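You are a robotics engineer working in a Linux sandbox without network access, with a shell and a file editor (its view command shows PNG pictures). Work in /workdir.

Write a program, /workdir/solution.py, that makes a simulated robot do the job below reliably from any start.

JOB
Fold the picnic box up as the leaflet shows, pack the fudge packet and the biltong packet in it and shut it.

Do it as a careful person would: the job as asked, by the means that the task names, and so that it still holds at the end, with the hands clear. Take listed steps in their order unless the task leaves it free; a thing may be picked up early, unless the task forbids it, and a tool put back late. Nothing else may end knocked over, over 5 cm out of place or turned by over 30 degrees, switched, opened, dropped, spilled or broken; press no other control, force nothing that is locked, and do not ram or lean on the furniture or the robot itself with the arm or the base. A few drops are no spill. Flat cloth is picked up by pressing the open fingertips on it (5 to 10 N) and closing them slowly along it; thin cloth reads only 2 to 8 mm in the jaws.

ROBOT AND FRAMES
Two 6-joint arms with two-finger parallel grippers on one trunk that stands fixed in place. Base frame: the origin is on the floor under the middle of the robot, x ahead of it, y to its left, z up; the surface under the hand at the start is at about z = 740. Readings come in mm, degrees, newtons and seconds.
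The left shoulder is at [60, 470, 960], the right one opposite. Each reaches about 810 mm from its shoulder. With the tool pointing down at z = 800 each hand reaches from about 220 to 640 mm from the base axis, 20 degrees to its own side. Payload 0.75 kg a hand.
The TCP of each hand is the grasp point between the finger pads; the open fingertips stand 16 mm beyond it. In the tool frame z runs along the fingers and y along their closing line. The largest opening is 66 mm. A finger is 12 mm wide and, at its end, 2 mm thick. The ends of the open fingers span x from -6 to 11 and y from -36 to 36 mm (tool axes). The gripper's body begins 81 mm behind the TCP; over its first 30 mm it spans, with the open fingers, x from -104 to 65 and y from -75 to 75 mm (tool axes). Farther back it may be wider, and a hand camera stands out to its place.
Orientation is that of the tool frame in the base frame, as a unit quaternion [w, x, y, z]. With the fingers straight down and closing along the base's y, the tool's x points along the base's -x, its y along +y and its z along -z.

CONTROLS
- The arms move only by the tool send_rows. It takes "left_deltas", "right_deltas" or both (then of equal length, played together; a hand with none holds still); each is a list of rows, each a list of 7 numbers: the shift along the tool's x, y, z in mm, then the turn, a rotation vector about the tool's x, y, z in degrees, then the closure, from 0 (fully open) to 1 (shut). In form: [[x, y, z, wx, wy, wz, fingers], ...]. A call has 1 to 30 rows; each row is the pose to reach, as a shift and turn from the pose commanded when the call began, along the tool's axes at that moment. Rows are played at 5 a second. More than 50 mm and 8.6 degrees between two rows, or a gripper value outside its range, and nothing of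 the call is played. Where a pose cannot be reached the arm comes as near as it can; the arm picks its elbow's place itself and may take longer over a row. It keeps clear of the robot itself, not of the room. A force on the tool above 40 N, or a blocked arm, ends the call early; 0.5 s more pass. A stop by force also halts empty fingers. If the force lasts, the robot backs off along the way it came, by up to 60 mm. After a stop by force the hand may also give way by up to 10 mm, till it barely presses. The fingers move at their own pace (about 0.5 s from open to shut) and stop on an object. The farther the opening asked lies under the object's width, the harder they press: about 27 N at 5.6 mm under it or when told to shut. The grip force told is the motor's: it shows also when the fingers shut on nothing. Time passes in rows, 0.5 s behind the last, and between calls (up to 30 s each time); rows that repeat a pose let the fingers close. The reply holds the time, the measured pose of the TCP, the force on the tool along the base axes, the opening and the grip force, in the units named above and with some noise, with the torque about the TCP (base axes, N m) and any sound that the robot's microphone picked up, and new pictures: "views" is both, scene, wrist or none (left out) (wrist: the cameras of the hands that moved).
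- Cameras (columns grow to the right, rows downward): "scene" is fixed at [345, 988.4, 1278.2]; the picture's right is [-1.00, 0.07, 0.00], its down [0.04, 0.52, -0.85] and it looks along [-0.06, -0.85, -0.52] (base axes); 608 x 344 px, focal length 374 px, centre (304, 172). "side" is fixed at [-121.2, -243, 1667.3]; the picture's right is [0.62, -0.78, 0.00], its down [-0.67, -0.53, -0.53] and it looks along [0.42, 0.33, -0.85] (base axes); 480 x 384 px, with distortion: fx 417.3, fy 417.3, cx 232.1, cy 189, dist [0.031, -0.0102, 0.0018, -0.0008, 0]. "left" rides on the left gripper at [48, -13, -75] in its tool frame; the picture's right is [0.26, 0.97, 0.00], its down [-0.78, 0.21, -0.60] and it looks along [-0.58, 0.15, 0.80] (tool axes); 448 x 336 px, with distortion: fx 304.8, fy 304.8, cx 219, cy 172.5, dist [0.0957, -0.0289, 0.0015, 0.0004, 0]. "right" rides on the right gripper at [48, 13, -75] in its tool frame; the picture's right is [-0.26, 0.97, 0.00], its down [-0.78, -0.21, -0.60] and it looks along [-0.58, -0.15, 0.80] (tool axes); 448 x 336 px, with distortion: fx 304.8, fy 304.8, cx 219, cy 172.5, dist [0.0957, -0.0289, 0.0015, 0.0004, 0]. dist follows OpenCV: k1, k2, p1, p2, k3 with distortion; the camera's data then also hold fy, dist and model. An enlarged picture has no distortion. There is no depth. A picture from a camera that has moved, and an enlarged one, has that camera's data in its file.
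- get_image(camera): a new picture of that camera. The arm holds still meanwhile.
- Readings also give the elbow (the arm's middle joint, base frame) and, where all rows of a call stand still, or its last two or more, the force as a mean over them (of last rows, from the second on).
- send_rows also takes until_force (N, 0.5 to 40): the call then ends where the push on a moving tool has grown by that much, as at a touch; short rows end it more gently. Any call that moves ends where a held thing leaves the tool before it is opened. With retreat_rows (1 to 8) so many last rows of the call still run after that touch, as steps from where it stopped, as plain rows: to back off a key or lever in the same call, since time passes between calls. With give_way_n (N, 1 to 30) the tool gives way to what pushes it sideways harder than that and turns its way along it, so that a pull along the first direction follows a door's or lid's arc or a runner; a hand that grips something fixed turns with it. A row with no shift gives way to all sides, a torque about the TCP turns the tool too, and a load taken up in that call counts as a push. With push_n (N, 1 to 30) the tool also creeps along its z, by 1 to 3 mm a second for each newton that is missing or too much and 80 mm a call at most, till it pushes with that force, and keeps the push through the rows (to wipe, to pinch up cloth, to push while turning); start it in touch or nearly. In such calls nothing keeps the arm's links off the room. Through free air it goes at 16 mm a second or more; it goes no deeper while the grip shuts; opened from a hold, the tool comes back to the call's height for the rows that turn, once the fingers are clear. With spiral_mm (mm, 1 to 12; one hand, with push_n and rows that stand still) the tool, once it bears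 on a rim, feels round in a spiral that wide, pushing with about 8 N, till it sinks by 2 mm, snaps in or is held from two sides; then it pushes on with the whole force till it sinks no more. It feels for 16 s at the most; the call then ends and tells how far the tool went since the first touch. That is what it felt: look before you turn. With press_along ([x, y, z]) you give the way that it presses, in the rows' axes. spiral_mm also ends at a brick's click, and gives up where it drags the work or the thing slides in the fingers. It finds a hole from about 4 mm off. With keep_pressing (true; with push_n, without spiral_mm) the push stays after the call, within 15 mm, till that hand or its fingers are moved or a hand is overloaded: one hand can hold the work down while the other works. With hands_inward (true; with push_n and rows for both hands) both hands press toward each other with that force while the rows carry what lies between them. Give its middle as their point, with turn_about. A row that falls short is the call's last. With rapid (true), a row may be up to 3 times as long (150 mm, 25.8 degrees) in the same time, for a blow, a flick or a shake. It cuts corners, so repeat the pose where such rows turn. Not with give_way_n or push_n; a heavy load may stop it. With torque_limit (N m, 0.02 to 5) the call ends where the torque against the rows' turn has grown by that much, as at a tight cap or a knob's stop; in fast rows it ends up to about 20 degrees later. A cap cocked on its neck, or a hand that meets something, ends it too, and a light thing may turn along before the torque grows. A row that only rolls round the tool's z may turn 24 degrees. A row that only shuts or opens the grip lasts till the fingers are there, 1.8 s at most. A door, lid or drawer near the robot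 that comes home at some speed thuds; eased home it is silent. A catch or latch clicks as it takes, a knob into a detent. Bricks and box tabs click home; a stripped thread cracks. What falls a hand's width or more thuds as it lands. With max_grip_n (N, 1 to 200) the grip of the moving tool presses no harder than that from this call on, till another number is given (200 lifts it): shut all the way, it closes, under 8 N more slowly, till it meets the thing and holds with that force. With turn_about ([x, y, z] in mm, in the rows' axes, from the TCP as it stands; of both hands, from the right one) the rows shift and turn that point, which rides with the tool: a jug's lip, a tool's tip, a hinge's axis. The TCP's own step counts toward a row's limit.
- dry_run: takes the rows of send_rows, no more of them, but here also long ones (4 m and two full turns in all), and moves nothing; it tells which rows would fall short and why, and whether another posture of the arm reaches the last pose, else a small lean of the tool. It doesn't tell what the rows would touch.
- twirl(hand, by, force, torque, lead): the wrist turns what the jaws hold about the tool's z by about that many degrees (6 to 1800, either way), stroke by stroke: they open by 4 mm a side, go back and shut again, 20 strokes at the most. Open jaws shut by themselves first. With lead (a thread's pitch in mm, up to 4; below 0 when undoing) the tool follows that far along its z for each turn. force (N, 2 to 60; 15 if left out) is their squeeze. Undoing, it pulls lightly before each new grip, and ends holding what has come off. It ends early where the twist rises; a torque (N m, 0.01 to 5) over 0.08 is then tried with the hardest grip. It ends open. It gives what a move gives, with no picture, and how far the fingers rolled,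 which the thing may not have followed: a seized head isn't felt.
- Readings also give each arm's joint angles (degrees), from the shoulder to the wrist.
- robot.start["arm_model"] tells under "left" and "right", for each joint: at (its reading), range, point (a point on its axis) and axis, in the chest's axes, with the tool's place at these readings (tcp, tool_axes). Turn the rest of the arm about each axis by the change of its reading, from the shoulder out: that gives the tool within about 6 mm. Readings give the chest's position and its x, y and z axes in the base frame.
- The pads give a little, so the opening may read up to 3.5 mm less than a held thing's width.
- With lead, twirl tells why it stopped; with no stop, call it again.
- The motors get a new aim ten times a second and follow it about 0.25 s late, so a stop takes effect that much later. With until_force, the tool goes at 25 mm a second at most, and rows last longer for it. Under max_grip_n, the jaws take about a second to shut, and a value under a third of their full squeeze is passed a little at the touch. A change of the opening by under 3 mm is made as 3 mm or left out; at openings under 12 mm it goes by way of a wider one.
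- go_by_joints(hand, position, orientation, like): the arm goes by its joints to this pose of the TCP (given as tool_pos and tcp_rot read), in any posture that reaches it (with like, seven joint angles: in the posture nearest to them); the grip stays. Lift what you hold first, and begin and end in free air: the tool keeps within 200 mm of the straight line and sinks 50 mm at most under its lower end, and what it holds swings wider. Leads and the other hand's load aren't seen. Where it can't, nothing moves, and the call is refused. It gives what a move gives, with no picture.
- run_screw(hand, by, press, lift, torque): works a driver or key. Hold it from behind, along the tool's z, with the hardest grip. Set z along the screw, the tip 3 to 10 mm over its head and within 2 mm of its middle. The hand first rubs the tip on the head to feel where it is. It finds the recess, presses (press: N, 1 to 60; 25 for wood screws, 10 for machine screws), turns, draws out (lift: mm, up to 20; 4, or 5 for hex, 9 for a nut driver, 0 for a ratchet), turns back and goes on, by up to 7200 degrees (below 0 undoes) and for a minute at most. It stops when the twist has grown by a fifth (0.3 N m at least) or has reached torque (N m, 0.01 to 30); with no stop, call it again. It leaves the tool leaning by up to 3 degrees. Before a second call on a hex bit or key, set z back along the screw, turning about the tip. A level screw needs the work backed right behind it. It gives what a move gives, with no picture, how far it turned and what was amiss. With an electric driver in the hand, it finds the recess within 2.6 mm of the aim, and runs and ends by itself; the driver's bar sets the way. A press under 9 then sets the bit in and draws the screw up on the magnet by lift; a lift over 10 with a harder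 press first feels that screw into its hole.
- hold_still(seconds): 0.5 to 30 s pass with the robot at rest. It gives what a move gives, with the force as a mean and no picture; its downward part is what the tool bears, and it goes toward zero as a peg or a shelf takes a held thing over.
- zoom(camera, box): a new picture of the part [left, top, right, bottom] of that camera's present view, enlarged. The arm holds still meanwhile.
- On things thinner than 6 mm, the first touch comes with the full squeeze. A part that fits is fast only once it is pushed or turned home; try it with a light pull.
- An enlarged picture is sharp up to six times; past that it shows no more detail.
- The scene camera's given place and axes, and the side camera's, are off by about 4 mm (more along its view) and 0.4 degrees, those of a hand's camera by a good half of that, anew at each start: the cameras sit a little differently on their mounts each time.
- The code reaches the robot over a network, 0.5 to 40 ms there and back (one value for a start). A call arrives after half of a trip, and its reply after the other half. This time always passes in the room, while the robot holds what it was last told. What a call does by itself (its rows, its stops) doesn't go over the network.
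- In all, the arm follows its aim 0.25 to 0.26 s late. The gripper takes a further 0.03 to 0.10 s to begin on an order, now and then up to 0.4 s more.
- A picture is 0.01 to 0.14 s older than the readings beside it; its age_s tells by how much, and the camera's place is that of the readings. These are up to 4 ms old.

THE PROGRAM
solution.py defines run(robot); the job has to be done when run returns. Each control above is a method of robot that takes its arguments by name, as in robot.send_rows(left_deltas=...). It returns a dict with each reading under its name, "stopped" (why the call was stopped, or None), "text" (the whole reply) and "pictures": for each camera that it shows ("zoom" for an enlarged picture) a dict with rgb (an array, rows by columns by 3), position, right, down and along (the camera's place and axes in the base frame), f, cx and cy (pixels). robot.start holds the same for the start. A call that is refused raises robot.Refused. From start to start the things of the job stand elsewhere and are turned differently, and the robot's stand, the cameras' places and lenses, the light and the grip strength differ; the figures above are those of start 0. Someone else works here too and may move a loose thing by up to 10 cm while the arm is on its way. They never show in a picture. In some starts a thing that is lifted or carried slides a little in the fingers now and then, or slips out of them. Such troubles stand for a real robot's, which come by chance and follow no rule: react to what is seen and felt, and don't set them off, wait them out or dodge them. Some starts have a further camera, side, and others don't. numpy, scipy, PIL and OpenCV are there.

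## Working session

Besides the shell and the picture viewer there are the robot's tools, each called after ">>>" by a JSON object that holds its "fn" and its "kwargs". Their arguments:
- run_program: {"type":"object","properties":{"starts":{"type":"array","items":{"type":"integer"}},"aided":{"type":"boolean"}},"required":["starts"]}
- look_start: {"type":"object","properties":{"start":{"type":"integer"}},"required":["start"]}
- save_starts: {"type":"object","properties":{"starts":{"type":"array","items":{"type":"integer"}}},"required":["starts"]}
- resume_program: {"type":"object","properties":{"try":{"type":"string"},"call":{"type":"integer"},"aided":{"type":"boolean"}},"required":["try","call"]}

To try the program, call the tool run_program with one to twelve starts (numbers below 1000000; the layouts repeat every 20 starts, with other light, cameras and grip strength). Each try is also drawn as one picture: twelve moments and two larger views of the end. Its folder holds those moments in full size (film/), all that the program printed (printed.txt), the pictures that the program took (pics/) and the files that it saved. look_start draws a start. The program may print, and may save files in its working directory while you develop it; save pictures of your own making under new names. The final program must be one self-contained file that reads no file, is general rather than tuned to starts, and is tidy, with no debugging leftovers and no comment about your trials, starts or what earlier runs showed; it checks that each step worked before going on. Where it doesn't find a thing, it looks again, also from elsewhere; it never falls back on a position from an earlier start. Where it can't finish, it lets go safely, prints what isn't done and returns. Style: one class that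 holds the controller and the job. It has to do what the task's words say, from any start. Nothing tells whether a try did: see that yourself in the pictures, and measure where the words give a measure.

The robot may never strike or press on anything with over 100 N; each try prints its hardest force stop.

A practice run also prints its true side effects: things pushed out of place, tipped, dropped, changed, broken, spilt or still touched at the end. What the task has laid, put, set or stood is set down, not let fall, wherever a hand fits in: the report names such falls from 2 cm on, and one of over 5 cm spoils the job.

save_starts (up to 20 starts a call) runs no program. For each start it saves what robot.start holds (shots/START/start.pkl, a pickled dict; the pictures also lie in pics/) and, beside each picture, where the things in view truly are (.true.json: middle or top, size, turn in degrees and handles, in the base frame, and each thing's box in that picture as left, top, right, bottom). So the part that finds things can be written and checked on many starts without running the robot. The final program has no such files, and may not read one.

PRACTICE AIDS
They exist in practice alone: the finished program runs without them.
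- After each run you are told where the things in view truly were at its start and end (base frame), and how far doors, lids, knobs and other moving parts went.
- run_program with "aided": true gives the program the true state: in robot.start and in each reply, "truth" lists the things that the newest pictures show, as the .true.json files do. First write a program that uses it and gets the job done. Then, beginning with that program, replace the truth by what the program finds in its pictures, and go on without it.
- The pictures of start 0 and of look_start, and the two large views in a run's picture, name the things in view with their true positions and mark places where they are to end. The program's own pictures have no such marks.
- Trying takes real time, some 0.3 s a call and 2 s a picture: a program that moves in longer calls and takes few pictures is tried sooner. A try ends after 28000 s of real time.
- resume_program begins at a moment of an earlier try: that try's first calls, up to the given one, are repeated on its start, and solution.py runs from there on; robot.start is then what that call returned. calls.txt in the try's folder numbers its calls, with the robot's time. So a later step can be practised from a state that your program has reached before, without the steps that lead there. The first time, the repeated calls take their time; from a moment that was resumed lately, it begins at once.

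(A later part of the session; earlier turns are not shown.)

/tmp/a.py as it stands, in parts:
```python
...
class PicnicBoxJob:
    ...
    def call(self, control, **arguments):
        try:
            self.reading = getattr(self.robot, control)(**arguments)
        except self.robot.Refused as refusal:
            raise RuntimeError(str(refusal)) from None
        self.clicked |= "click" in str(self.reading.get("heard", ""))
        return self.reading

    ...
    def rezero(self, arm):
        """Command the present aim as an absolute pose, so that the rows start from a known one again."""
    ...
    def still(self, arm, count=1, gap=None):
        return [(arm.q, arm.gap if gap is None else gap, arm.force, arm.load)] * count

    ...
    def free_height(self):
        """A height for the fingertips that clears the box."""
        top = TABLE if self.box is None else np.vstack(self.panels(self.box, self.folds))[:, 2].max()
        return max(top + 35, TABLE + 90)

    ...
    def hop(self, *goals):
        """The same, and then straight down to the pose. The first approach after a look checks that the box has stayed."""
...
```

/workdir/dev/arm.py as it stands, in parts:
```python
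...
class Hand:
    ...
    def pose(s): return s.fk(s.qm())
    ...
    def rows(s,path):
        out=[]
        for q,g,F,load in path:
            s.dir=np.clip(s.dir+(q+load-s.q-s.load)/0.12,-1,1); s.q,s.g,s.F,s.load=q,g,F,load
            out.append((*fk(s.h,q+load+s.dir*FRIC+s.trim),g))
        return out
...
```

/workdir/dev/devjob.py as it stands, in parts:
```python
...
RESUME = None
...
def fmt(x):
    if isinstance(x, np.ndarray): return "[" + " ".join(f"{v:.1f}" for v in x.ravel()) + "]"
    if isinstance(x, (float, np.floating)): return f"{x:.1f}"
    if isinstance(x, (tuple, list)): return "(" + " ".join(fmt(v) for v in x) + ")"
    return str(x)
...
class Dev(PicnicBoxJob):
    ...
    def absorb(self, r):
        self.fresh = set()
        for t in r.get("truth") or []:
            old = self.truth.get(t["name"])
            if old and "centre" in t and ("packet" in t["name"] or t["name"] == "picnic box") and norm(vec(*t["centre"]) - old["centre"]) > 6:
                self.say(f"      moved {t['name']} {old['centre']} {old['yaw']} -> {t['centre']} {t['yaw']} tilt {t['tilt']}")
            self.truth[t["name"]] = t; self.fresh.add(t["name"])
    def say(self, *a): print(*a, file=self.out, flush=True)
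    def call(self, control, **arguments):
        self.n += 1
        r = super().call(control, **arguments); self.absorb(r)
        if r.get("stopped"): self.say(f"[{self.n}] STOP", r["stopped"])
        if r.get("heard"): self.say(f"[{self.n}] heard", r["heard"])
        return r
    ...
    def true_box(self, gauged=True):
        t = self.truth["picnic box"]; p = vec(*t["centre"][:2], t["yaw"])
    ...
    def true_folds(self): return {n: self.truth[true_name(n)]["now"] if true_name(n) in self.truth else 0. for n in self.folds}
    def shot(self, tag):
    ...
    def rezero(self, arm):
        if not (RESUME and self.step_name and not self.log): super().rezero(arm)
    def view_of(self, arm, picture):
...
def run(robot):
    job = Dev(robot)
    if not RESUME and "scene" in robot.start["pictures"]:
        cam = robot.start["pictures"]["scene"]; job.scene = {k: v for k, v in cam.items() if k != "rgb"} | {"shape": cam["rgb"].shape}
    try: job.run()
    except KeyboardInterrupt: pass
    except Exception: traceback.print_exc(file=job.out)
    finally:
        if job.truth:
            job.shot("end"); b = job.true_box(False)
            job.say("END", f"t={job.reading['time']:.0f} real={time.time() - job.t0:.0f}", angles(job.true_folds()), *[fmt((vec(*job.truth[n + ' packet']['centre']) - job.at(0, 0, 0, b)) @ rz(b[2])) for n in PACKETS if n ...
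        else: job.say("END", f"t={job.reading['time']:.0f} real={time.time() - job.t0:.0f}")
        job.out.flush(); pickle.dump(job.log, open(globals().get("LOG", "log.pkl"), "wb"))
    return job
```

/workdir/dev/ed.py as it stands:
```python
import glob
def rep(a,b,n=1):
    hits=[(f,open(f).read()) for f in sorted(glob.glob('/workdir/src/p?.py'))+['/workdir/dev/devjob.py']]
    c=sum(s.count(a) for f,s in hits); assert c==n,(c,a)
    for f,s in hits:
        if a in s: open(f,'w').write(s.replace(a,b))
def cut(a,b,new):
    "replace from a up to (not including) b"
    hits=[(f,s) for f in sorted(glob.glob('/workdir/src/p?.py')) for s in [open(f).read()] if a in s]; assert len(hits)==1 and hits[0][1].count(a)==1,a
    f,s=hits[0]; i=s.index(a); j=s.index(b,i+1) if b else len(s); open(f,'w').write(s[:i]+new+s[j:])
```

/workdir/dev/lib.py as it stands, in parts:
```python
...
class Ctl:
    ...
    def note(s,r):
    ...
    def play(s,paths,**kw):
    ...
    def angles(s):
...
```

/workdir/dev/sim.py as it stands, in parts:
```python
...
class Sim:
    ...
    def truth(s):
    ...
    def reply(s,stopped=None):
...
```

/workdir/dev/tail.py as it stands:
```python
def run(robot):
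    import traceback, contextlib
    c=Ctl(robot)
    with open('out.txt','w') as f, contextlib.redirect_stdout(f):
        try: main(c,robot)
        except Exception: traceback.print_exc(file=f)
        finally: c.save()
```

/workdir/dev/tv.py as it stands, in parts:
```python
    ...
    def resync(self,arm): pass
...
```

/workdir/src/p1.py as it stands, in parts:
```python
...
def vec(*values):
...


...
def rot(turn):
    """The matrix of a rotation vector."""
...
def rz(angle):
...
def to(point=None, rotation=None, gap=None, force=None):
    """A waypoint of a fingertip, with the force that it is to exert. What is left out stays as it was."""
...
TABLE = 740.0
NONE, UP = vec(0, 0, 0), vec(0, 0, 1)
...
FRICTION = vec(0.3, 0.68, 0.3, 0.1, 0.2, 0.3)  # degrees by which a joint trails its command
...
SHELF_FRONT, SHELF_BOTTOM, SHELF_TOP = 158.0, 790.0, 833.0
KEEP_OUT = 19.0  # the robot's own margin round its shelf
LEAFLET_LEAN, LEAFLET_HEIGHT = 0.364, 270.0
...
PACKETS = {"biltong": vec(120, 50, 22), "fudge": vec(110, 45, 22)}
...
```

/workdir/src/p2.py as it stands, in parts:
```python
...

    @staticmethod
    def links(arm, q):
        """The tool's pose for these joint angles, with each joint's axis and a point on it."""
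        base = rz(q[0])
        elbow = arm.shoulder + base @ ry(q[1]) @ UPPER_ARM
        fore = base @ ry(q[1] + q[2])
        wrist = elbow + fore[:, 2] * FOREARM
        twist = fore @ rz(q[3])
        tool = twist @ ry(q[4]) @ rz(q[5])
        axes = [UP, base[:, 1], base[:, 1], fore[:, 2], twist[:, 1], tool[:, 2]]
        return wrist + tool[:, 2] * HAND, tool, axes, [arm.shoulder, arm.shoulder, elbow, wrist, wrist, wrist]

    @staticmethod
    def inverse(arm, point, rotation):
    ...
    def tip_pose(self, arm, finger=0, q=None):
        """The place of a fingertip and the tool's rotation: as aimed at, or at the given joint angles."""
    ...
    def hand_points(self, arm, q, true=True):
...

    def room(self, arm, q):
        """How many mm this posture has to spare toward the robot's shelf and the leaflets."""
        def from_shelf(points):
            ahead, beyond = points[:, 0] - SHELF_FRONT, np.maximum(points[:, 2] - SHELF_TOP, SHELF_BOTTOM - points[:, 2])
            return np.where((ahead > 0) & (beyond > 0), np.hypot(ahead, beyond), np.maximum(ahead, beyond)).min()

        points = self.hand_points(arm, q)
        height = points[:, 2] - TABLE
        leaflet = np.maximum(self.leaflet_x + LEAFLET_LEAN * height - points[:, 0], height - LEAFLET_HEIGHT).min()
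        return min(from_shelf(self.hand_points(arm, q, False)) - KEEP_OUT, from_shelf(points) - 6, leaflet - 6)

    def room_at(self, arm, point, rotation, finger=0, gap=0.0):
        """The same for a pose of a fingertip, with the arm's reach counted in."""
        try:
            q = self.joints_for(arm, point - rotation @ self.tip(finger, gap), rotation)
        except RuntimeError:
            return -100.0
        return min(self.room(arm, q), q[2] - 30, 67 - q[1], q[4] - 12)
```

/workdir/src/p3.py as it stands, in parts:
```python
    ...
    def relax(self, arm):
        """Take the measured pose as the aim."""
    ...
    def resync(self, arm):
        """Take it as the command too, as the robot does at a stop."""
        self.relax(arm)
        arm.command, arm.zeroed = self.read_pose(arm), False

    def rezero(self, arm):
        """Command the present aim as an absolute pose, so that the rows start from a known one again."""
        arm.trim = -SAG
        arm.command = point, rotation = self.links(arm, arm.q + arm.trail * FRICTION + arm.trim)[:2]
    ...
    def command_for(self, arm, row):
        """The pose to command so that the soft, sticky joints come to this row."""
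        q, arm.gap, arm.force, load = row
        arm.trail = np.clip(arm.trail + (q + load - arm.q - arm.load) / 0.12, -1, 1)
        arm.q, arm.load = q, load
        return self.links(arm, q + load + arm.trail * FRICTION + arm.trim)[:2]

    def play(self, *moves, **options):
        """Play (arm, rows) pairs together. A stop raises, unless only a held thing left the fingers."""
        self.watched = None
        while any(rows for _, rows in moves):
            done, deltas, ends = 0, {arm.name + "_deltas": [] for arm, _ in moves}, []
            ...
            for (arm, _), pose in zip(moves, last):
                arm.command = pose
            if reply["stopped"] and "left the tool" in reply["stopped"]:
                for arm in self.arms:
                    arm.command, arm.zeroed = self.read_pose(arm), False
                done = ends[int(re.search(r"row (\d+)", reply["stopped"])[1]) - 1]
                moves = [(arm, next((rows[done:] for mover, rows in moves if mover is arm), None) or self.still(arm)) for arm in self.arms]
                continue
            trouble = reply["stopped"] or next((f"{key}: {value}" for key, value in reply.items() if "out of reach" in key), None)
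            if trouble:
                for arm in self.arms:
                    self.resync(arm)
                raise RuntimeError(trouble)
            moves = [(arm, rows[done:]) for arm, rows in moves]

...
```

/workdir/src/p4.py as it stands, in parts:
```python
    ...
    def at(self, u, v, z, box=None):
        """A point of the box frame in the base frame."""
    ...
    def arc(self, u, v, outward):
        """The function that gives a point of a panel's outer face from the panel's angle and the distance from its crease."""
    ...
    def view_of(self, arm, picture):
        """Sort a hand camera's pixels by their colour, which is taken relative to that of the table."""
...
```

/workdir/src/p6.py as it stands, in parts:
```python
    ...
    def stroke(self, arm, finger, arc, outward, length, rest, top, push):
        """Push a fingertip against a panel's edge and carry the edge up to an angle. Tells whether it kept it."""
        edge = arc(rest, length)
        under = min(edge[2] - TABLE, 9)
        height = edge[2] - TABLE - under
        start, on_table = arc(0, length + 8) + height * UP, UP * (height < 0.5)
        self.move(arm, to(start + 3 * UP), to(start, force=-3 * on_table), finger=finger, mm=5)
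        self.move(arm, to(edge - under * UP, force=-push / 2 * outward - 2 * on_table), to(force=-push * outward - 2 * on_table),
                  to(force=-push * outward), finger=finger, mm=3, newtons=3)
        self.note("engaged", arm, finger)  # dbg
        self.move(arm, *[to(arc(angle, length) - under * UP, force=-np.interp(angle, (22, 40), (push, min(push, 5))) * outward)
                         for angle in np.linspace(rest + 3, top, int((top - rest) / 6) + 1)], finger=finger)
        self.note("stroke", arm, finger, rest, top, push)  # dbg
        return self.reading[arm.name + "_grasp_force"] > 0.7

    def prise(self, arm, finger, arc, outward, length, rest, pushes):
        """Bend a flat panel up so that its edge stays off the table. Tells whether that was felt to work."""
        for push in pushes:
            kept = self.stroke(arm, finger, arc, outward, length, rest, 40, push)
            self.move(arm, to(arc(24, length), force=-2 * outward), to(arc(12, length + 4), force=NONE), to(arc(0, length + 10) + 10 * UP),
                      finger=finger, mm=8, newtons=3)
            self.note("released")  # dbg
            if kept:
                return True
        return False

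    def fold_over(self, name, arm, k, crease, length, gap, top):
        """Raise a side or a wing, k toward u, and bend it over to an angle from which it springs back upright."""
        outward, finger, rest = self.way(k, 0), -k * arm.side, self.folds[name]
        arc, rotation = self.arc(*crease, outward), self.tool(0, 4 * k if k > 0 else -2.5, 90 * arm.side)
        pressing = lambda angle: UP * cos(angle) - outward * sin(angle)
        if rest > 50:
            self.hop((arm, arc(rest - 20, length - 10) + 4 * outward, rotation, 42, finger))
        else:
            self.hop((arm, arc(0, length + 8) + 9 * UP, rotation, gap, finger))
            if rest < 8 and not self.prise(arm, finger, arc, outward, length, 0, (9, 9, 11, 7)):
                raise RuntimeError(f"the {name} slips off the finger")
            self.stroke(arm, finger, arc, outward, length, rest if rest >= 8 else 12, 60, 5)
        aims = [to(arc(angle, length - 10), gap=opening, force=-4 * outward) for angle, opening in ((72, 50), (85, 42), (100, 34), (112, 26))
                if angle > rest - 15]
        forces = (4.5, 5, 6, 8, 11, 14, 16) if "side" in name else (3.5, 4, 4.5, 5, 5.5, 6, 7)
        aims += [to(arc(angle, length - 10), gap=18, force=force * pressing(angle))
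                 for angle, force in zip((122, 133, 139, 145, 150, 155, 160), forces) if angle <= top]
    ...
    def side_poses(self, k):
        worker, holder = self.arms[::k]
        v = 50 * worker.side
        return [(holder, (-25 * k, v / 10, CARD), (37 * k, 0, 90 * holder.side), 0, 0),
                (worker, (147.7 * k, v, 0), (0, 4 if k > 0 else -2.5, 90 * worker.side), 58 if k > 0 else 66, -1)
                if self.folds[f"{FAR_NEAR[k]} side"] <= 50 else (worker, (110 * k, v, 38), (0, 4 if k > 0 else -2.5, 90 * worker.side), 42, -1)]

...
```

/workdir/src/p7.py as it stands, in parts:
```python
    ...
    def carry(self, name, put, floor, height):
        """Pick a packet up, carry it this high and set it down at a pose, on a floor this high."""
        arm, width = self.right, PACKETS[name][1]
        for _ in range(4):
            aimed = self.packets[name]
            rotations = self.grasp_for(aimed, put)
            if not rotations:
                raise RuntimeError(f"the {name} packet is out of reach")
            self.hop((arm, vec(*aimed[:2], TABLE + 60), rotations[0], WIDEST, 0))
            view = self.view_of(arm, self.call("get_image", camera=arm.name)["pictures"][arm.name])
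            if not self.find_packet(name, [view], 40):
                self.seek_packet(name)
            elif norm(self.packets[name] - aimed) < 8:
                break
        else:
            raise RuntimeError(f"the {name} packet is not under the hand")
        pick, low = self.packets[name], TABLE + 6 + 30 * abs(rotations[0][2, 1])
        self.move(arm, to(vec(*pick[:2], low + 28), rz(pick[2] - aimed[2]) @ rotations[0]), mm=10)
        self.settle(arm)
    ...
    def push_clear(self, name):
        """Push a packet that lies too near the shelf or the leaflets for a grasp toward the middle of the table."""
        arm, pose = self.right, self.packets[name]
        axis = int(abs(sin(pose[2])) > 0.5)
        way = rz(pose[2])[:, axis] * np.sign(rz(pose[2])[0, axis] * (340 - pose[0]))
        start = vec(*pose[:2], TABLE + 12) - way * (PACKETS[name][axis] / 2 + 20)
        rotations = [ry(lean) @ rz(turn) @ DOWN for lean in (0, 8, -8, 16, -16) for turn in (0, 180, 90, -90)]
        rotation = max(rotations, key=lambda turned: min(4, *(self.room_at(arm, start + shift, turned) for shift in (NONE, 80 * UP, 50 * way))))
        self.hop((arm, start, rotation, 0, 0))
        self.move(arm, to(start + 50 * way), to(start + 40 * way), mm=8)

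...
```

```bash
cd /workdir; cat runs/053_start8/printed.txt | tail -5 | cut -c1-400; cat > /tmp/e.py <<'E'
import sys; sys.path.insert(0,'/workdir/dev')
from ed import *
cut('''    def room(self, arm, q):''','''    def room_at(''','''    @staticmethod
    def from_shelf(points):
        ahead, beyond = points[:, 0] - SHELF_FRONT, np.maximum(points[:, 2] - SHELF_TOP, SHELF_BOTTOM - points[:, 2])
        return np.where((ahead > 0) & (beyond > 0), np.hypot(ahead, beyond), np.maximum(ahead, beyond)).min()

    def room(self, arm, q):
        """How many mm this posture has to spare toward the robot's shelf and the leaflets."""
        points = self.hand_points(arm, q)
        height = points[:, 2] - TABLE
        leaflet = np.maximum(self.leaflet_x + LEAFLET_LEAN * height - points[:, 0], height - LEAFLET_HEIGHT).min()
        return min(self.from_shelf(self.hand_points(arm, q, False)) - KEEP_OUT, self.from_shelf(points) - 6, leaflet - 6)

''')
rep('''        arm.q, arm.load = q, load
        return self.links(arm, q + load + arm.trail * FRICTION + arm.trim)[:2]
''','''        arm.q, arm.load = q, load
        q = q + load + arm.trail * FRICTION + arm.trim
        (point, rotation), hand = self.links(arm, q)[:2], self.hand_points(arm, q, False)
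        ahead = next((x for x in np.arange(0, 15, 0.5) if self.from_shelf(hand + (x, 0, 0)) > KEEP_OUT), 15)
        self.note("guard", ahead) if ahead > 2 else None  # dbg
        return point + (ahead, 0, 0), rotation
''')
cut('''            trouble = reply["stopped"] or''','''            moves = [(arm, rows[done:]) for''','''            if reply["stopped"]:
                for arm in self.arms:
                    self.resync(arm)
                raise RuntimeError(reply["stopped"])
            short = next((f"{key}: {value}" for key, value in reply.items() if "out of reach" in key), None)
            if short:
                for (arm, _), (point, rotation) in zip(moves, starts):
                    delta = deltas[arm.name + "_deltas"][int(re.search(r"row (\\d+)", short)[1]) - 1]
                    arm.command, arm.zeroed = (point + rotation @ delta[:3], rotation @ rot(delta[3:6])), False
                    self.relax(arm)
                raise RuntimeError(short)
''')
rep('''            view = self.view_of(arm, self.call("get_image", camera=arm.name)["pictures"][arm.name])
''','''            self.play((arm, self.still(arm)), views="wrist")
            view = self.view_of(arm, self.reading["pictures"][arm.name])
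''')
rep('''start = vec(*pose[:2], TABLE + 12) - way * (PACKETS[name][axis] / 2 + 20)''','''start = vec(*pose[:2], TABLE + 14) - way * (PACKETS[name][axis] / 2 + 14)''')
rep('''min(4, *(self.room_at(arm, start + shift, turned)''','''min(8, *(self.room_at(arm, start + shift, turned)''')
rep('''            self.relax(arm)
            point, rotation = self.tip_pose(arm)
            carrying = arm is self.right and self.landing and self.reading["right_finger_gap"] > 35
''','''            self.relax(arm)
            point, rotation = self.tip_pose(arm)
            carrying = arm is self.right and self.landing and self.reading["right_finger_gap"] > 35
            if point[2] > self.free_height() - 8 and not carrying:
                continue
''')
rep('''        v = 50 * worker.side
''','''        v = 50 if k > 0 else -60
''')
rep('''(worker, (147.7 * k, v, 0), (0, 4''','''(worker, (145.7 * k, v, 0), (0, 4''')
rep('''start, on_table = arc(0, length + 8) + height''','''start, on_table = arc(0, length + 6) + height''')
rep('''self.hop((arm, arc(0, length + 8) + 9 * UP, rotation, gap, finger))''','''self.hop((arm, arc(0, length + 6) + 9 * UP, rotation, gap, finger))''')
rep('''to(arc(0, length + 10) + 10 * UP),''','''to(arc(0, length + 7) + 10 * UP),''')
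rep('''        r = super().call(control, **arguments); self.absorb(r)
''','''        r = super().call(control, **arguments); self.absorb(r)
        self.log.append(dict(kind="call", n=self.n, control=control, args={k: np.float32(v) if "deltas" in k else v for k, v in arguments.items()}, cmd=[a.command for a in self.arms], reply={k: v for k, v in r.items() if k not in ("pictures", "truth", "text")}))
''')
rep('''        if not (RESUME and self.step_name and not self.log): super().rezero(arm)''','''        if not (RESUME and self.step_name and not any(e["kind"] == "state" for e in self.log)): super().rezero(arm)''')
cut('''    finally:
        if job.truth:''','''    return job''','''    finally:
        try:
            job.say("END", f"t={job.reading['time']:.0f} real={time.time() - job.t0:.0f}")
            if job.truth:
                job.shot("end"); b = job.true_box(False)
                job.say("END", angles(job.true_folds()), *[fmt((vec(*job.truth[n + ' packet']['centre']) - job.at(0, 0, 0, b)) @ rz(b[2])) for n in PACKETS if n + ' packet' in job.truth])
        finally:
            job.out.flush(); pickle.dump(job.log, open(globals().get("LOG", "log.pkl"), "wb"))
''')
E
python3 /tmp/e.py && (dev/l2 a '0' STOP_AT=6 & dev/l2 b '8' STOP_AT=6; wait); for t in a b; do grep -v "missing\|engaged\|released\| fit \|moved" /tmp/l/$t.txt | cut -c1-220; done
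```

```text
Stopped: left hand out of reach, approached as far as the arm can: row 1 (row 1: the arm can't take that pose from this posture; short by 0.0 mm and 3.0 degrees). Not done: fold the near side, fold the far side, fold the far front ear, fold the far back ear, fold the near front ear, fold the near back ear, clear the working area, roll the front wall over the ears, fold the back wall and the flap, 
[8] t=23 calibrate [0.9 1.1 0.8 0.9 0.7 0.8 0.9 1.8 0.5 0.8 0.6] [373.6 124.3 7.8]
calibrated True gauge [-1.7 0.3 -0.2] L [0.4 -0.4 -0.6 0.8 -1.8 1.5 7.1 -0.2 1.6 -2.8 -0.5 1.0 -0.0 -0.1 -0.0] R [0.7 -0.5 0.5 0.2 0.2 2.6 4.9 0.2 7.5 0.1 0.1 -2.7 0.1 0.3 0.2]
[8] t=23 packet biltong [421.1 -257.4 -4.0] 21167.0 ERR [-0.2 0.5 -0.8] z 751.0 tilt 0
[8] t=23 packet fudge [302.0 -192.0 -94.0] 24863.2 ERR [0.5 0.5 0.2] z 751.0 tilt 0
table 578.0 220.0 -349.0
[8] t=23 real=12 STEP clear the working area |  [0.0 0.0 0.0]
[9] t=26 packet biltong [421.4 -258.4 -3.3] 7577.5 ERR [0.1 -0.5 -0.1] z 751.0 tilt 0
[10] t=28 packet fudge [302.0 -192.9 -94.0] 5756.9 ERR [0.5 -0.4 0.2] z 751.0 tilt 0
[13] t=34 packet fudge [301.9 -192.0 -94.0] 4937.1 ERR [0.4 0.5 0.2] z 751.0 tilt 0
[16] t=39 gripped R + [-136.1 -299.1 5.8] - [-92.1 -308.2 5.8] err [-0.2 0.0 -0.2] F [-0.6 -1.6 8.7] gap 45.0 gf 5.5 |  [0.0 0.0 0.0]
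[18] t=41 carried R + [-146.1 -357.9 35.9] - [-101.5 -364.0 35.9] err [-0.1 -0.1 -0.1] F [8.8 7.5 -9.6] gap 45.0 gf 5.5 |  [0.0 0.0 0.0]
[19] t=43 set down R + [-147.4 -358.8 5.8] - [-102.8 -364.9 5.5] err [-1.3 -1.1 0.6] F [-2.3 -0.3 13.2] gap 45.0 gf 5.5 |  [0.0 0.0 0.0]
[23] t=52 packet biltong [421.5 -258.4 -3.3] 7670.9 ERR [0.2 -0.5 -0.1] z 751.0 tilt 0
[24] t=54 packet fudge [298.8 -252.3 90.0] 5497.0 ERR [-0.1 -0.8 0.1] z 751.0 tilt 0
[24] t=54 real=19 STEP bring the blank into reach |  [0.0 0.0 0.0]
[25] look ok [373.7 124.3 7.9] err [0.1 0.1 0.0]  | true 
[25] t=56 station [373.7 124.3 7.9] 5.3 [358.0 75.0 2.0] 13.9 |  [-0.1 -0.1 -0.0]
[35] look ok [358.9 77.0 2.0] err [0.2 0.1 0.0]  | true 
[38] t=86 calibrate [0.6 0.5 0.7 0.6 0.3 0.5] [358.8 76.7 2.0]
calibrated True gauge [-1.6 0.1 -0.2] L [0.3 -0.5 -0.6 0.8 -1.8 1.6 7.0 -0.2 1.4 -2.9 -0.5 1.2 -0.0 -0.1 -0.0] R [0.7 -0.5 0.5 0.2 0.2 2.6 5.0 0.2 8.5 0.1 0.0 -2.4 0.1 0.3 0.3]
[39] look ok [358.9 76.8 2.0] err [0.1 0.1 0.0]  | true 
[39] t=88 real=31 STEP raise the far side |  [-0.1 -0.1 -0.0]
[49] t=104 stroke 0 40 9 L + [70.0 50.3 38.1] - [128.3 50.4 34.0] err [0.1 1.0 -0.6] F [17.0 -11.3 -5.1] gap 58.4 gf 1.7 | fs:39 [0.2 0.5 0.0]
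[53] t=110 stroke 12 60 5 L + [50.0 48.0 42.0] - [108.1 47.8 37.2] err [-6.1 -1.7 -0.6] F [15.6 -10.7 -3.8] gap 58.3 gf 1.2 | fs:67 [0.3 0.4 0.0]
[54] t=112 high 1.2 8.0 | fs:145 fbe:-11 ffe:-10 [0.3 0.4 0.1]
[55] t=116 over L + [34.8 47.9 27.7] - [53.3 47.9 26.5] err [1.2 -1.6 -0.8] F [11.4 -6.2 10.6] gap 18.5 gf 2.5 | fs:144 fbe:-10 ffe:-9 [0.2 0.4 0.1]
[60] look ok [358.9 77.3 2.0] err [0.1 0.1 -0.0] fbe:-7 ffe:-7 | true fs:79
[60] t=126 real=43 STEP fold the near side | fs:79 [-0.1 -0.1 0.0]
[60] t=126 station [358.9 77.3 2.0] -14.9 [390.0 75.0 0.0] 14.3 | fs:79 [-0.1 -0.1 0.0]
[67] look ok [388.1 74.7 0.6] err [0.0 0.2 0.0] fbe:-7 ffe:-7 | true fs:79
[75] t=154 stroke 0 40 9 R + [-60.4 -50.0 38.5] - [-126.7 -50.2 35.4] err [2.1 -1.2 0.9] F [-3.2 1.9 -5.0] gap 66.4 gf 1.7 | fs:79 ns:42 [0.4 -0.8 0.1]
[79] t=160 stroke 12 60 5 R + [-34.7 -52.2 44.7] - [-100.7 -50.6 40.9] err [14.1 -1.7 3.1] F [-11.0 -14.9 2.2] gap 66.2 gf 0.9 | fs:79 ns:76 [0.4 -0.9 0.1]
[80] t=163 high -3.0 16.0 | fs:79 ns:165 nbe:-90 nfe:-88 [0.5 -0.9 0.1]
[81] t=167 over R + [-24.9 -50.5 13.5] - [-43.3 -50.5 12.7] err [3.9 -1.6 -4.8] F [-11.7 -11.2 15.8] gap 18.4 gf 1.7 | fs:79 ns:166 nbe:-90 nfe:-88 [0.5 -0.9 0.1]
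[85] look ok [389.0 73.8 0.8] err [0.1 0.2 -0.0] fbe:-7 ffe:-7 | true fs:79 ns:88 nbe:-35 nfe:-35
[85] t=176 real=57 STEP fold the far side | fs:79 ns:88 nbe:-35 nfe:-35 [-0.1 -0.2 0.0]
[93] t=189 high -4.1 16.0 | fs:167 ns:88 fbe:-90 nbe:-35 ffe:-90 nfe:-35 [1.3 0.4 -0.0]
[94] t=193 over L + [20.9 48.7 12.9] - [39.3 48.6 11.4] err [-6.3 -1.1 -6.1] F [4.4 0.3 16.5] gap 18.4 gf 1.7 | fs:168 ns:88 fbe:-90 nbe:-35 ffe:-90 nfe:-35 [1.1 0.2 0.1]
[99] look ok [390.6 73.8 0.6] err [0.1 0.1 -0.0] fbe:-5 ffe:-5 | true fs:90 ns:88 fbe:-35 nbe:-35 ffe:-35 nfe:-35
[99] t=203 real=65 STEP fold the far front ear | fs:90 ns:88 fbe:-35 nbe:-35 ffe:-35 nfe:-35 [-0.1 -0.1 0.0]
[109] t=223 pinched R + [87.4 -54.1 22.9] - [81.4 -54.1 22.9] err [-1.0 -0.0 -1.1] F [-10.0 -8.8 4.8] gap 6.0 gf 27.0 | fs:90 ns:88 fbe:-35 nbe:-35 ffe:174 nfe:-35 [-0.3 0.1 0.0]
[112] look BAD [390.4 74.0 0.6] err [0.1 0.1 0.0] fbe:-5 ffe:13 | true fs:88 ns:88 fbe:-35 nbe:-35 ffe:87 nfe:-35
[112] t=230 real=73 STEP fold the far back ear | fs:88 ns:88 fbe:-35 nbe:-35 ffe:87 nfe:-35 [-0.1 -0.1 -0.0]
[121] t=250 pinched L + [81.8 54.1 24.0] - [87.9 54.1 24.0] err [-0.2 -0.0 0.0] F [-9.9 6.8 5.9] gap 6.1 gf 27.0 | fs:90 ns:88 fbe:174 nbe:-35 ffe:87 nfe:-35 [-0.1 -0.1 -0.0]
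[124] look BAD [390.4 74.1 0.6] err [0.1 0.2 0.0] fbe:13 | true fs:88 ns:88 fbe:87 nbe:-35 ffe:87 nfe:-35
[124] t=257 real=81 STEP fold the near front ear | fs:88 ns:88 fbe:87 nbe:-35 ffe:87 nfe:-35 [-0.1 -0.2 -0.0]
[133] t=277 pinched R + [-81.7 -55.3 22.4] - [-87.6 -55.3 22.4] err [0.7 -1.7 -1.6] F [4.7 5.6 -2.6] gap 5.9 gf 27.0 | fs:88 ns:90 fbe:87 nbe:-35 ffe:87 nfe:174 [0.1 -0.1 0.2]
[136] look BAD [390.5 74.2 0.8] err [0.0 0.2 -0.0] nfe:14 | true fs:88 ns:87 fbe:87 nbe:-35 ffe:87 nfe:87
[136] t=284 real=88 STEP fold the near back ear | fs:88 ns:87 fbe:87 nbe:-35 ffe:87 nfe:87 [-0.0 -0.2 0.0]
[145] t=304 pinched L + [-87.2 54.3 23.2] - [-81.2 54.3 23.2] err [0.8 0.2 -0.8] F [5.2 -4.6 -3.9] gap 6.0 gf 27.0 | fs:88 ns:90 fbe:87 nbe:174 ffe:87 nfe:87 [-0.0 -0.1 0.0]
[148] look BAD [390.5 74.3 0.8] err [-0.0 0.2 -0.0] nbe:14 | true fs:88 ns:88 fbe:87 nbe:87 ffe:87 nfe:87
[148] t=311 real=96 STEP clear the working area | fs:88 ns:88 fbe:87 nbe:87 ffe:87 nfe:87 [0.0 -0.2 0.0]
[149] t=313 packet biltong [421.4 -258.3 -3.3] 7694.5 ERR [0.1 -0.2 -0.1] z 751.0 tilt 0
[150] t=315 packet fudge [298.8 -251.9 90.0] 6012.5 ERR [-0.0 -0.3 0.1] z 751.0 tilt 0
[150] t=315 real=97 STEP roll the front wall over the ears | fs:88 ns:88 fbe:87 nbe:87 ffe:87 nfe:87 [0.0 -0.2 0.0]
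[151] look ok [390.5 73.9 0.8] err [0.0 -0.2 0.0]  | true fs:88 ns:88 fbe:87 nbe:87 ffe:87 nfe:87
[151] t=317 station [390.5 73.9 0.8] -100.0 [270.0 75.0 0.0] 11.2 | fs:88 ns:88 fbe:87 nbe:87 ffe:87 nfe:87 [-0.0 0.2 -0.0]
[162] look ok [274.9 73.5 -0.5] err [0.3 -0.2 0.1]  | true fs:88 ns:88 fbe:87 nbe:87 ffe:87 nfe:87
[171] t=353 stroke 0 40 7 R + [-3.8 -121.1 89.6] - [-3.5 -169.1 75.5] err [-2.7 10.2 3.8] F [2.0 1.3 -7.9] gap 50.0 gf 0 | fs:88 ns:88 fbe:87 nbe:87 ffe:87 nfe:87 fw:6 [-0.1 1.8 0.3]
[175] t=360 stroke 0 40 9 R + [-4.7 -122.7 89.5] - [-4.5 -170.7 75.4] err [-2.4 9.9 3.7] F [1.8 1.3 -7.6] gap 50.0 gf 0.0 | fs:88 ns:88 fbe:87 nbe:87 ffe:87 nfe:87 fw:13 [0.3 3.1 0.6]
[178] look ok [275.4 75.7 0.0] err [0.4 -1.0 -0.1]  | true fs:88 ns:88 fbe:87 nbe:87 ffe:87 nfe:87 fw:13
[185] t=383 scooped R + [1.2 -84.8 118.7] - [1.2 -120.2 83.3] err [0.4 0.6 0.6] F [-6.3 -11.3 6.6] gap 50.1 gf 0.4 | fs:88 ns:88 fbe:87 nbe:87 ffe:88 nfe:88 fw:69 wt:4 iw:3 [-1.0 1.3 0.1]
[188] look ok [275.0 77.2 0.2] err [0.7 -0.0 -0.0] wt:3 | true fs:88 ns:88 fbe:87 nbe:87 ffe:87 nfe:87 fw:30
[195] t=405 up R + [0.8 -96.2 93.5] - [0.8 -131.4 58.1] err [-0.1 0.9 0.5] F [-6.2 -10.3 7.6] gap 49.9 gf 0 | fs:88 ns:88 fbe:87 nbe:87 ffe:89 nfe:89 fw:85 wt:4 iw:3 [-0.8 0.9 -0.0]
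[196] t=406 roll R + [2.5 -58.5 82.6] - [2.3 -102.3 45.4] err [1.5 1.3 2.0] F [-5.5 -10.5 8.9] gap 57.5 gf 0.2 | fs:88 ns:88 fbe:87 nbe:87 ffe:90 nfe:90 fw:90 wt:42 iw:9 [-0.8 1.1 0.0]
[197] t=408 roll R + [2.6 -46.9 56.3] - [2.2 -97.9 27.1] err [1.4 0.9 0.7] F [-5.4 -11.6 9.2] gap 58.8 gf 0.5 | fs:89 ns:89 fbe:87 nbe:87 ffe:90 nfe:90 fw:90 wt:80 iw:10 [-0.9 1.2 0.0]
[198] t=409 roll R + [2.8 -50.2 34.1] - [2.7 -92.2 20.5] err [1.8 3.6 3.1] F [-5.3 -12.4 10.3] gap 44.2 gf 1.1 | fs:90 ns:90 fbe:87 nbe:87 ffe:90 nfe:90 fw:91 wt:100 iw:20 [-0.9 1.2 0.0]
[199] t=410 roll R + [3.1 -64.8 19.8] - [3.1 -92.3 19.0] err [2.1 2.9 2.6] F [-5.3 -15.9 6.5] gap 27.5 gf 2.5 | fs:90 ns:90 fbe:87 nbe:87 ffe:90 nfe:90 fw:90 wt:96 iw:55 [-1.0 1.4 0.0]
[201] heard click, click
[201] t=413 pinch R + [3.9 -83.2 17.5] - [4.0 -92.5 17.5] err [0.9 1.4 1.1] F [5.3 10.7 -9.0] gap 9.3 gf 8.7 | fs:89 ns:89 fbe:87 nbe:87 ffe:90 nfe:90 fw:89 wt:90 iw:91 [-2.1 1.5 -0.6]
[205] look ok [273.4 78.6 -0.1] err [0.5 -0.2 0.3] ns:-3 ffe:-3 nfe:-3 fw:5 wt:-8 iw:8 | true fs:89 ns:89 fbe:87 nbe:87 ffe:90 nfe:90 fw:89 wt:90 iw:90
[205] t=420 real=124 STEP fold the back wall and the flap | fs:89 ns:89 fbe:87 nbe:87 ffe:90 nfe:90 fw:89 wt:90 iw:90 [-0.5 0.2 -0.3]
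[206] look ok [272.7 78.0 -0.5] err [-0.2 -0.7 -0.1] ns:-3 ffe:-6 nfe:-5 wt:-7 iw:8 | true fs:89 ns:89 fbe:87 nbe:87 ffe:90 nfe:90 fw:89 wt:90 iw:90
[214] t=438 stroke 0 40 4 L + [3.8 308.8 140.6] - [2.7 260.6 154.0] err [-0.5 -5.1 0.9] F [7.5 -0.5 -11.0] gap 50.0 gf 0 | fs:89 ns:89 fbe:87 nbe:87 ffe:90 nfe:90 fw:89 wt:90 iw:90 [1.2 -2.3 1.0]
[218] t=447 stroke 0 40 5 L + [8.4 310.6 140.7] - [6.3 262.5 154.3] err [-0.8 -6.4 1.0] F [7.5 -0.7 -11.0] gap 50.0 gf 0 | fs:89 ns:89 fbe:87 nbe:87 ffe:90 nfe:90 fw:89 wt:90 iw:90 [2.4 -5.5 2.1]
[219] t=452 TROUBLE the lid slips off the finger | fs:89 ns:89 fbe:87 nbe:87 ffe:90 nfe:90 fw:89 wt:90 iw:90 [3.0 -7.1 2.7]
[227] look FAILED [272.7 78.0 -0.5] err [6.8 41.0 -2.9]  | true fs:89 ns:89 fbe:87 nbe:87 ffe:90 nfe:90 fw:89 wt:90 iw:90
[228] look BAD [271.1 75.8 2.3] err [5.3 38.8 -0.1] fs:6 ns:-9 fbe:-94 nbe:-92 ffe:-4 nfe:-84 fw:-58 wt:-17 iw:-42 bw:18 fl:-7 | true fs:89 ns:89 fbe:87 nbe:87 ffe:90 nfe:90 fw:89 wt:90 iw:90
[228] t=463 station [265.8 37.0 2.4] -1.0 [270.0 75.0 0.0] 11.8 | fs:89 ns:89 fbe:87 nbe:87 ffe:90 nfe:90 fw:89 wt:90 iw:90 [0.0 0.0 0.0]
[236] look ok [269.6 73.0 -0.2] err [-0.3 -1.6 -0.1] fs:5 ns:-9 ffe:-6 fl:-6 | true fs:89 ns:89 fbe:87 nbe:87 ffe:90 nfe:90 fw:89 wt:90 iw:90
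[244] t=493 stroke 0 40 4 L + [2.9 308.2 140.5] - [2.0 260.0 153.9] err [-0.5 -5.0 0.8] F [7.7 -0.8 -11.0] gap 50.0 gf 0 | fs:89 ns:89 fbe:87 nbe:87 ffe:90 nfe:90 fw:89 wt:90 iw:90 [1.0 -1.5 0.8]
[248] t=502 stroke 0 40 5 L + [6.0 310.2 140.7] - [4.4 262.1 154.2] err [-0.7 -6.1 1.0] F [7.7 -0.9 -11.0] gap 50.0 gf 0 | fs:89 ns:89 fbe:87 nbe:87 ffe:90 nfe:90 fw:89 wt:90 iw:90 [1.7 -4.8 1.5]
[249] t=506 TROUBLE the lid slips off the finger | fs:89 ns:89 fbe:87 nbe:87 ffe:90 nfe:90 fw:89 wt:90 iw:90 [2.0 -6.5 1.9]
[257] look ok [262.2 34.8 1.8] err [0.1 0.7 0.0] fs:5 ns:-9 ffe:-6 | true fs:89 ns:89 fbe:87 nbe:87 ffe:90 nfe:90 fw:89 wt:90 iw:90
[257] t=516 station [262.2 34.8 1.8] -0.9 [270.0 75.0 0.0] 11.8 | fs:89 ns:89 fbe:87 nbe:87 ffe:90 nfe:90 fw:89 wt:90 iw:90 [-0.1 -0.7 -0.0]
[265] look ok [269.5 74.4 0.0] err [-0.1 -0.2 -0.0] fs:4 ns:-9 ffe:-8 | true fs:89 ns:89 fbe:87 nbe:87 ffe:90 nfe:90 fw:89 wt:90 iw:90
[273] t=546 stroke 0 40 4 L + [2.5 309.9 140.5] - [1.7 261.7 153.9] err [-0.5 -4.9 0.8] F [7.8 -0.7 -11.1] gap 50.0 gf 0 | fs:89 ns:89 fbe:87 nbe:87 ffe:90 nfe:90 fw:89 wt:90 iw:90 [0.8 -3.1 0.7]
[277] t=555 stroke 0 40 5 L + [5.6 312.0 140.7] - [4.1 263.9 154.2] err [-0.8 -6.1 1.0] F [7.8 -0.9 -11.1] gap 50.0 gf 0 | fs:89 ns:89 fbe:87 nbe:87 ffe:90 nfe:90 fw:89 wt:90 iw:90 [1.5 -6.5 1.4]
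[278] t=559 TROUBLE the lid slips off the finger | fs:89 ns:89 fbe:87 nbe:87 ffe:90 nfe:90 fw:89 wt:90 iw:90 [1.9 -8.2 1.8]
[286] look ok [263.5 35.4 2.2] err [1.1 0.9 0.2] ns:-9 ffe:-8 | true fs:89 ns:89 fbe:87 nbe:87 ffe:90 nfe:90 fw:89 wt:90 iw:90
[286] t=570 station [263.5 35.4 2.2] -1.9 [270.0 75.0 0.0] 11.8 | fs:89 ns:89 fbe:87 nbe:87 ffe:90 nfe:90 fw:89 wt:90 iw:90 [-1.1 -0.9 -0.2]
[294] look ok [268.8 74.6 -0.1] err [0.2 0.4 0.1] ns:-9 ffe:-8 | true fs:89 ns:89 fbe:87 nbe:87 ffe:90 nfe:90 fw:89 wt:90 iw:90
[302] t=600 stroke 0 40 4 L + [2.6 310.5 140.5] - [1.8 262.3 153.9] err [-0.5 -4.9 0.8] F [7.8 -0.7 -11.1] gap 50.0 gf 0 | fs:89 ns:89 fbe:87 nbe:87 ffe:90 nfe:90 fw:89 wt:90 iw:90 [0.6 -3.7 0.7]
[306] t=609 stroke 0 40 5 L + [6.0 312.7 140.7] - [4.5 264.6 154.2] err [-0.7 -6.2 1.0] F [7.8 -0.8 -11.1] gap 50.0 gf 0 | fs:89 ns:89 fbe:87 nbe:87 ffe:90 nfe:90 fw:89 wt:90 iw:90 [1.5 -7.2 1.5]
[307] t=613 TROUBLE the lid slips off the finger | fs:89 ns:89 fbe:87 nbe:87 ffe:90 nfe:90 fw:89 wt:90 iw:90 [2.0 -8.8 2.0]
[315] look ok [261.9 34.4 2.0] err [0.3 0.6 0.1] ns:-9 ffe:-8 | true fs:89 ns:89 fbe:87 nbe:87 ffe:90 nfe:90 fw:89 wt:90 iw:90
[315] t=624 station [261.9 34.4 2.0] -2.8 [270.0 75.0 0.0] 11.8 | fs:89 ns:89 fbe:87 nbe:87 ffe:90 nfe:90 fw:89 wt:90 iw:90 [-0.3 -0.6 -0.1]
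[323] look ok [269.5 75.2 -0.1] err [0.1 0.5 0.0] ns:-9 ffe:-8 | true fs:89 ns:89 fbe:87 nbe:87 ffe:90 nfe:90 fw:89 wt:90 iw:90
[331] t=654 stroke 0 40 4 L + [2.7 310.5 140.5] - [1.8 262.4 153.9] err [-0.5 -4.9 0.8] F [7.8 -0.7 -11.1] gap 50.0 gf 0 | fs:89 ns:89 fbe:87 nbe:87 ffe:90 nfe:90 fw:89 wt:90 iw:90 [0.7 -3.8 0.7]
[335] t=663 stroke 0 40 5 L + [5.7 312.7 140.7] - [4.2 264.6 154.2] err [-0.8 -6.2 1.0] F [7.8 -0.8 -11.1] gap 50.0 gf 0 | fs:89 ns:89 fbe:87 nbe:87 ffe:90 nfe:90 fw:89 wt:90 iw:90 [1.6 -7.3 1.5]
[336] t=667 TROUBLE the lid slips off the finger | fs:89 ns:89 fbe:87 nbe:87 ffe:90 nfe:90 fw:89 wt:90 iw:90 [2.1 -8.9 1.9]
[344] look ok [262.3 34.6 2.0] err [-0.3 0.6 -0.0] ns:-9 ffe:-8 | true fs:89 ns:89 fbe:87 nbe:87 ffe:90 nfe:90 fw:89 wt:90 iw:90
[344] t=678 GAVE UP the lid slips off the finger | fs:89 ns:89 fbe:87 nbe:87 ffe:90 nfe:90 fw:89 wt:90 iw:90 [0.3 -0.6 0.0]
END t=684 real=194 fs:89 ns:89 fbe:87 nbe:87 ffe:90 nfe:90 fw:89 wt:90 iw:90 [148.2 -297.6 11.0] [26.1 -286.7 11.0]
194s real, 684s sim, peak 41 {'fudge packet|right finger1': 6.6, 'fudge packet|right finger-1': 5.6}
near {'right rail|right front ear': (12, 96)}
[8] t=23 calibrate [0.5 0.7 0.7 1.0 0.5 0.4 0.9 1.4 0.4 1.2] [313.4 197.6 -5.8]
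calibrated True gauge [-6.0 0.9 0.3] L [0.3 -0.0 0.4 0.2 -1.0 0.9 1.9 2.1 0.6 0.6 1.7 0.1 0.3 -0.0 -0.0] R [-0.5 -0.8 0.4 -4.6 -0.5 -2.2 2.1 -2.1 1.0 0.7 -0.3 -0.8 -0.0 0.0 0.0]
[8] t=23 packet biltong [347.0 -193.8 -80.0] 26457.1 ERR [-0.1 0.4 0.7] z 751.0 tilt 0
[8] t=23 packet fudge [224.0 -143.0 84.0] 18531.8 ERR [0.1 0.8 -0.3] z 751.0 tilt 0
table 471.0 109.0 -348.0
[8] t=23 real=10 STEP clear the working area |  [0.0 0.0 0.0]
[9] t=26 packet biltong [347.0 -193.1 -80.3] 6874.0 ERR [-0.1 1.1 0.4] z 751.0 tilt 0
[10] t=28 packet fudge [224.0 -143.2 84.0] 6101.5 ERR [0.1 0.6 -0.3] z 751.0 tilt 0
[15] t=40 packet biltong [347.0 -193.2 -80.3] 6880.7 ERR [-0.1 1.1 0.4] z 751.0 tilt 0
[16] t=41 packet fudge [259.3 -145.6 86.0] 5445.4 ERR [-0.4 0.5 0.6] z 751.0 tilt 0
[19] t=44 packet biltong [347.0 -194.7 -80.3] 5977.5 ERR [-0.1 -0.5 0.4] z 751.0 tilt 0
[23] t=49 gripped R + [97.9 -381.2 5.8] - [49.7 -394.5 5.8] err [1.0 -0.8 -0.2] F [-1.6 -0.6 8.0] gap 50.0 gf 5.5 |  [0.0 0.0 0.0]
[25] t=53 carried R + [77.1 -391.5 36.3] - [82.2 -441.2 36.3] err [0.9 -0.6 0.3] F [7.9 9.6 -7.6] gap 50.0 gf 5.5 |  [0.0 0.0 0.0]
[26] t=55 set down R + [76.5 -392.1 5.6] - [81.6 -441.9 5.7] err [0.3 -1.2 0.6] F [-2.2 -1.1 10.4] gap 50.0 gf 5.5 |  [0.0 0.0 0.0]
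[29] t=61 packet biltong [348.6 -223.9 0.0] 7606.3 ERR [0.2 1.4 -0.4] z 751.0 tilt 0
[30] t=62 packet fudge [259.4 -145.6 86.0] 5950.6 ERR [-0.3 0.5 0.6] z 751.0 tilt 0
[33] t=69 packet fudge [260.4 -145.8 86.0] 5059.0 ERR [0.7 0.3 0.6] z 751.0 tilt 0
[36] t=73 gripped R + [-41.4 -347.9 11.4] - [4.8 -346.4 6.5] err [-0.0 -0.1 -0.2] F [-1.0 -0.9 8.2] gap 46.5 gf 5.5 |  [0.0 0.0 0.0]
[38] t=78 carried R + [24.9 -476.5 39.1] - [29.6 -522.7 39.1] err [0.4 -0.6 -0.1] F [7.8 8.4 -10.4] gap 46.4 gf 5.5 |  [0.0 0.0 0.0]
[39] t=79 set down R + [24.2 -477.8 8.6] - [28.7 -523.1 8.7] err [-0.4 -1.5 0.5] F [-2.2 -0.9 14.1] gap 45.5 gf 5.5 |  [0.0 0.0 0.0]
[42] t=85 packet biltong [348.7 -223.9 0.0] 7614.1 ERR [0.3 1.4 -0.4] z 751.0 tilt 0
[43] t=87 packet fudge [289.3 -301.0 0.0] 5763.8 ERR [0.6 2.0 0.0] z 751.0 tilt 0
[43] t=87 real=23 STEP bring the blank into reach |  [0.0 0.0 0.0]
[44] look ok [313.1 197.7 -5.8] err [-0.3 0.0 -0.0]  | true 
[44] t=91 station [313.1 197.7 -5.8] -100.0 [290.0 62.0 10.0] 14.5 |  [0.3 -0.0 0.0]
[55] look ok [291.9 68.2 8.3] err [-0.2 -0.3 -0.1]  | true 
[58] t=123 calibrate [0.9 0.4 1.1 0.4 0.4 0.5] [292.6 68.9 8.4]
calibrated True gauge [-5.5 1.4 0.3] L [0.4 -0.0 0.4 0.2 -1.1 0.9 1.9 2.3 0.6 0.5 1.7 -0.1 0.3 -0.0 -0.0] R [-0.5 -0.6 0.2 -4.6 -0.5 -2.3 2.1 -2.3 1.6 0.9 -0.2 -1.0 -0.0 0.0 -0.0]
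[59] look ok [292.5 68.8 8.4] err [-0.2 -0.1 -0.0]  | true 
[59] t=125 real=37 STEP raise the far side |  [0.2 0.1 0.0]
[67] t=139 stroke 0 40 9 L + [69.4 49.8 38.9] - [127.6 49.8 34.7] err [-0.0 1.0 0.1] F [12.9 -11.2 -5.2] gap 58.4 gf 1.9 | fs:39 [0.6 1.2 0.0]
[71] t=146 stroke 12 60 5 L + [47.5 48.0 41.6] - [105.5 47.6 36.8] err [-8.1 -1.3 -1.0] F [10.8 -10.5 -5.2] gap 58.2 gf 1.1 | fs:69 [0.7 1.1 0.0]
[72] t=147 high 1.1 6.0 | fs:139 fbe:-5 ffe:-4 [0.7 1.1 0.1]
[73] t=151 over L + [35.2 48.5 32.2] - [53.6 48.5 30.9] err [-0.8 -0.4 0.1] F [3.0 2.7 12.0] gap 18.4 gf 1.7 | fs:140 fbe:-5 ffe:-4 [0.6 1.1 0.1]
[78] look ok [292.8 69.9 8.4] err [-0.0 -0.0 -0.0]  | true fs:76
[78] t=161 real=47 STEP fold the near side | fs:76 [0.0 0.0 0.0]
END t=161 real=47 fs:76 [12.7 -299.9 11.0] [-57.7 -368.0 11.0]
47s real, 161s sim, peak 31 {'fudge packet|right finger-1': 7.4, 'biltong packet|right finger1': 5.6, 'biltong packet|right finger-1': 5.8, 'fudge packet|right finger1': 7.9}
near {}Traceback (most recent call last):
  File "/tmp/e.py", line 64, in <module>
    cut('''    finally:
    ~~~^^^^^^^^^^^^^^^^
            if job.truth:''','''    return job''','''    finally:
            ^^^^^^^^^^^^^^^^^^^^^^^^^^^^^^^^^^^^^^^^^^^^^^^^^^^^^
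    ...<6 lines>...
                job.out.flush(); pickle.dump(job.log, open(globals().get("LOG", "log.pkl"), "wb"))
                ^^^^^^^^^^^^^^^^^^^^^^^^^^^^^^^^^^^^^^^^^^^^^^^^^^^^^^^^^^^^^^^^^^^^^^^^^^^^^^^^^^
    ''')
    ^^^^
  File "/workdir/dev/ed.py", line 9, in cut
    hits=[(f,s) for f in sorted(glob.glob('/workdir/src/p?.py')) for s in [open(f).read()] if a in s]; assert len(hits)==1 and hits[0][1].count(a)==1,a
                                                                                                              ^^^^^^^^^^^^^^^^^^^^^^^^^^^^^^^^^^^^^^^
AssertionError:     finally:
        if job.truth:
```

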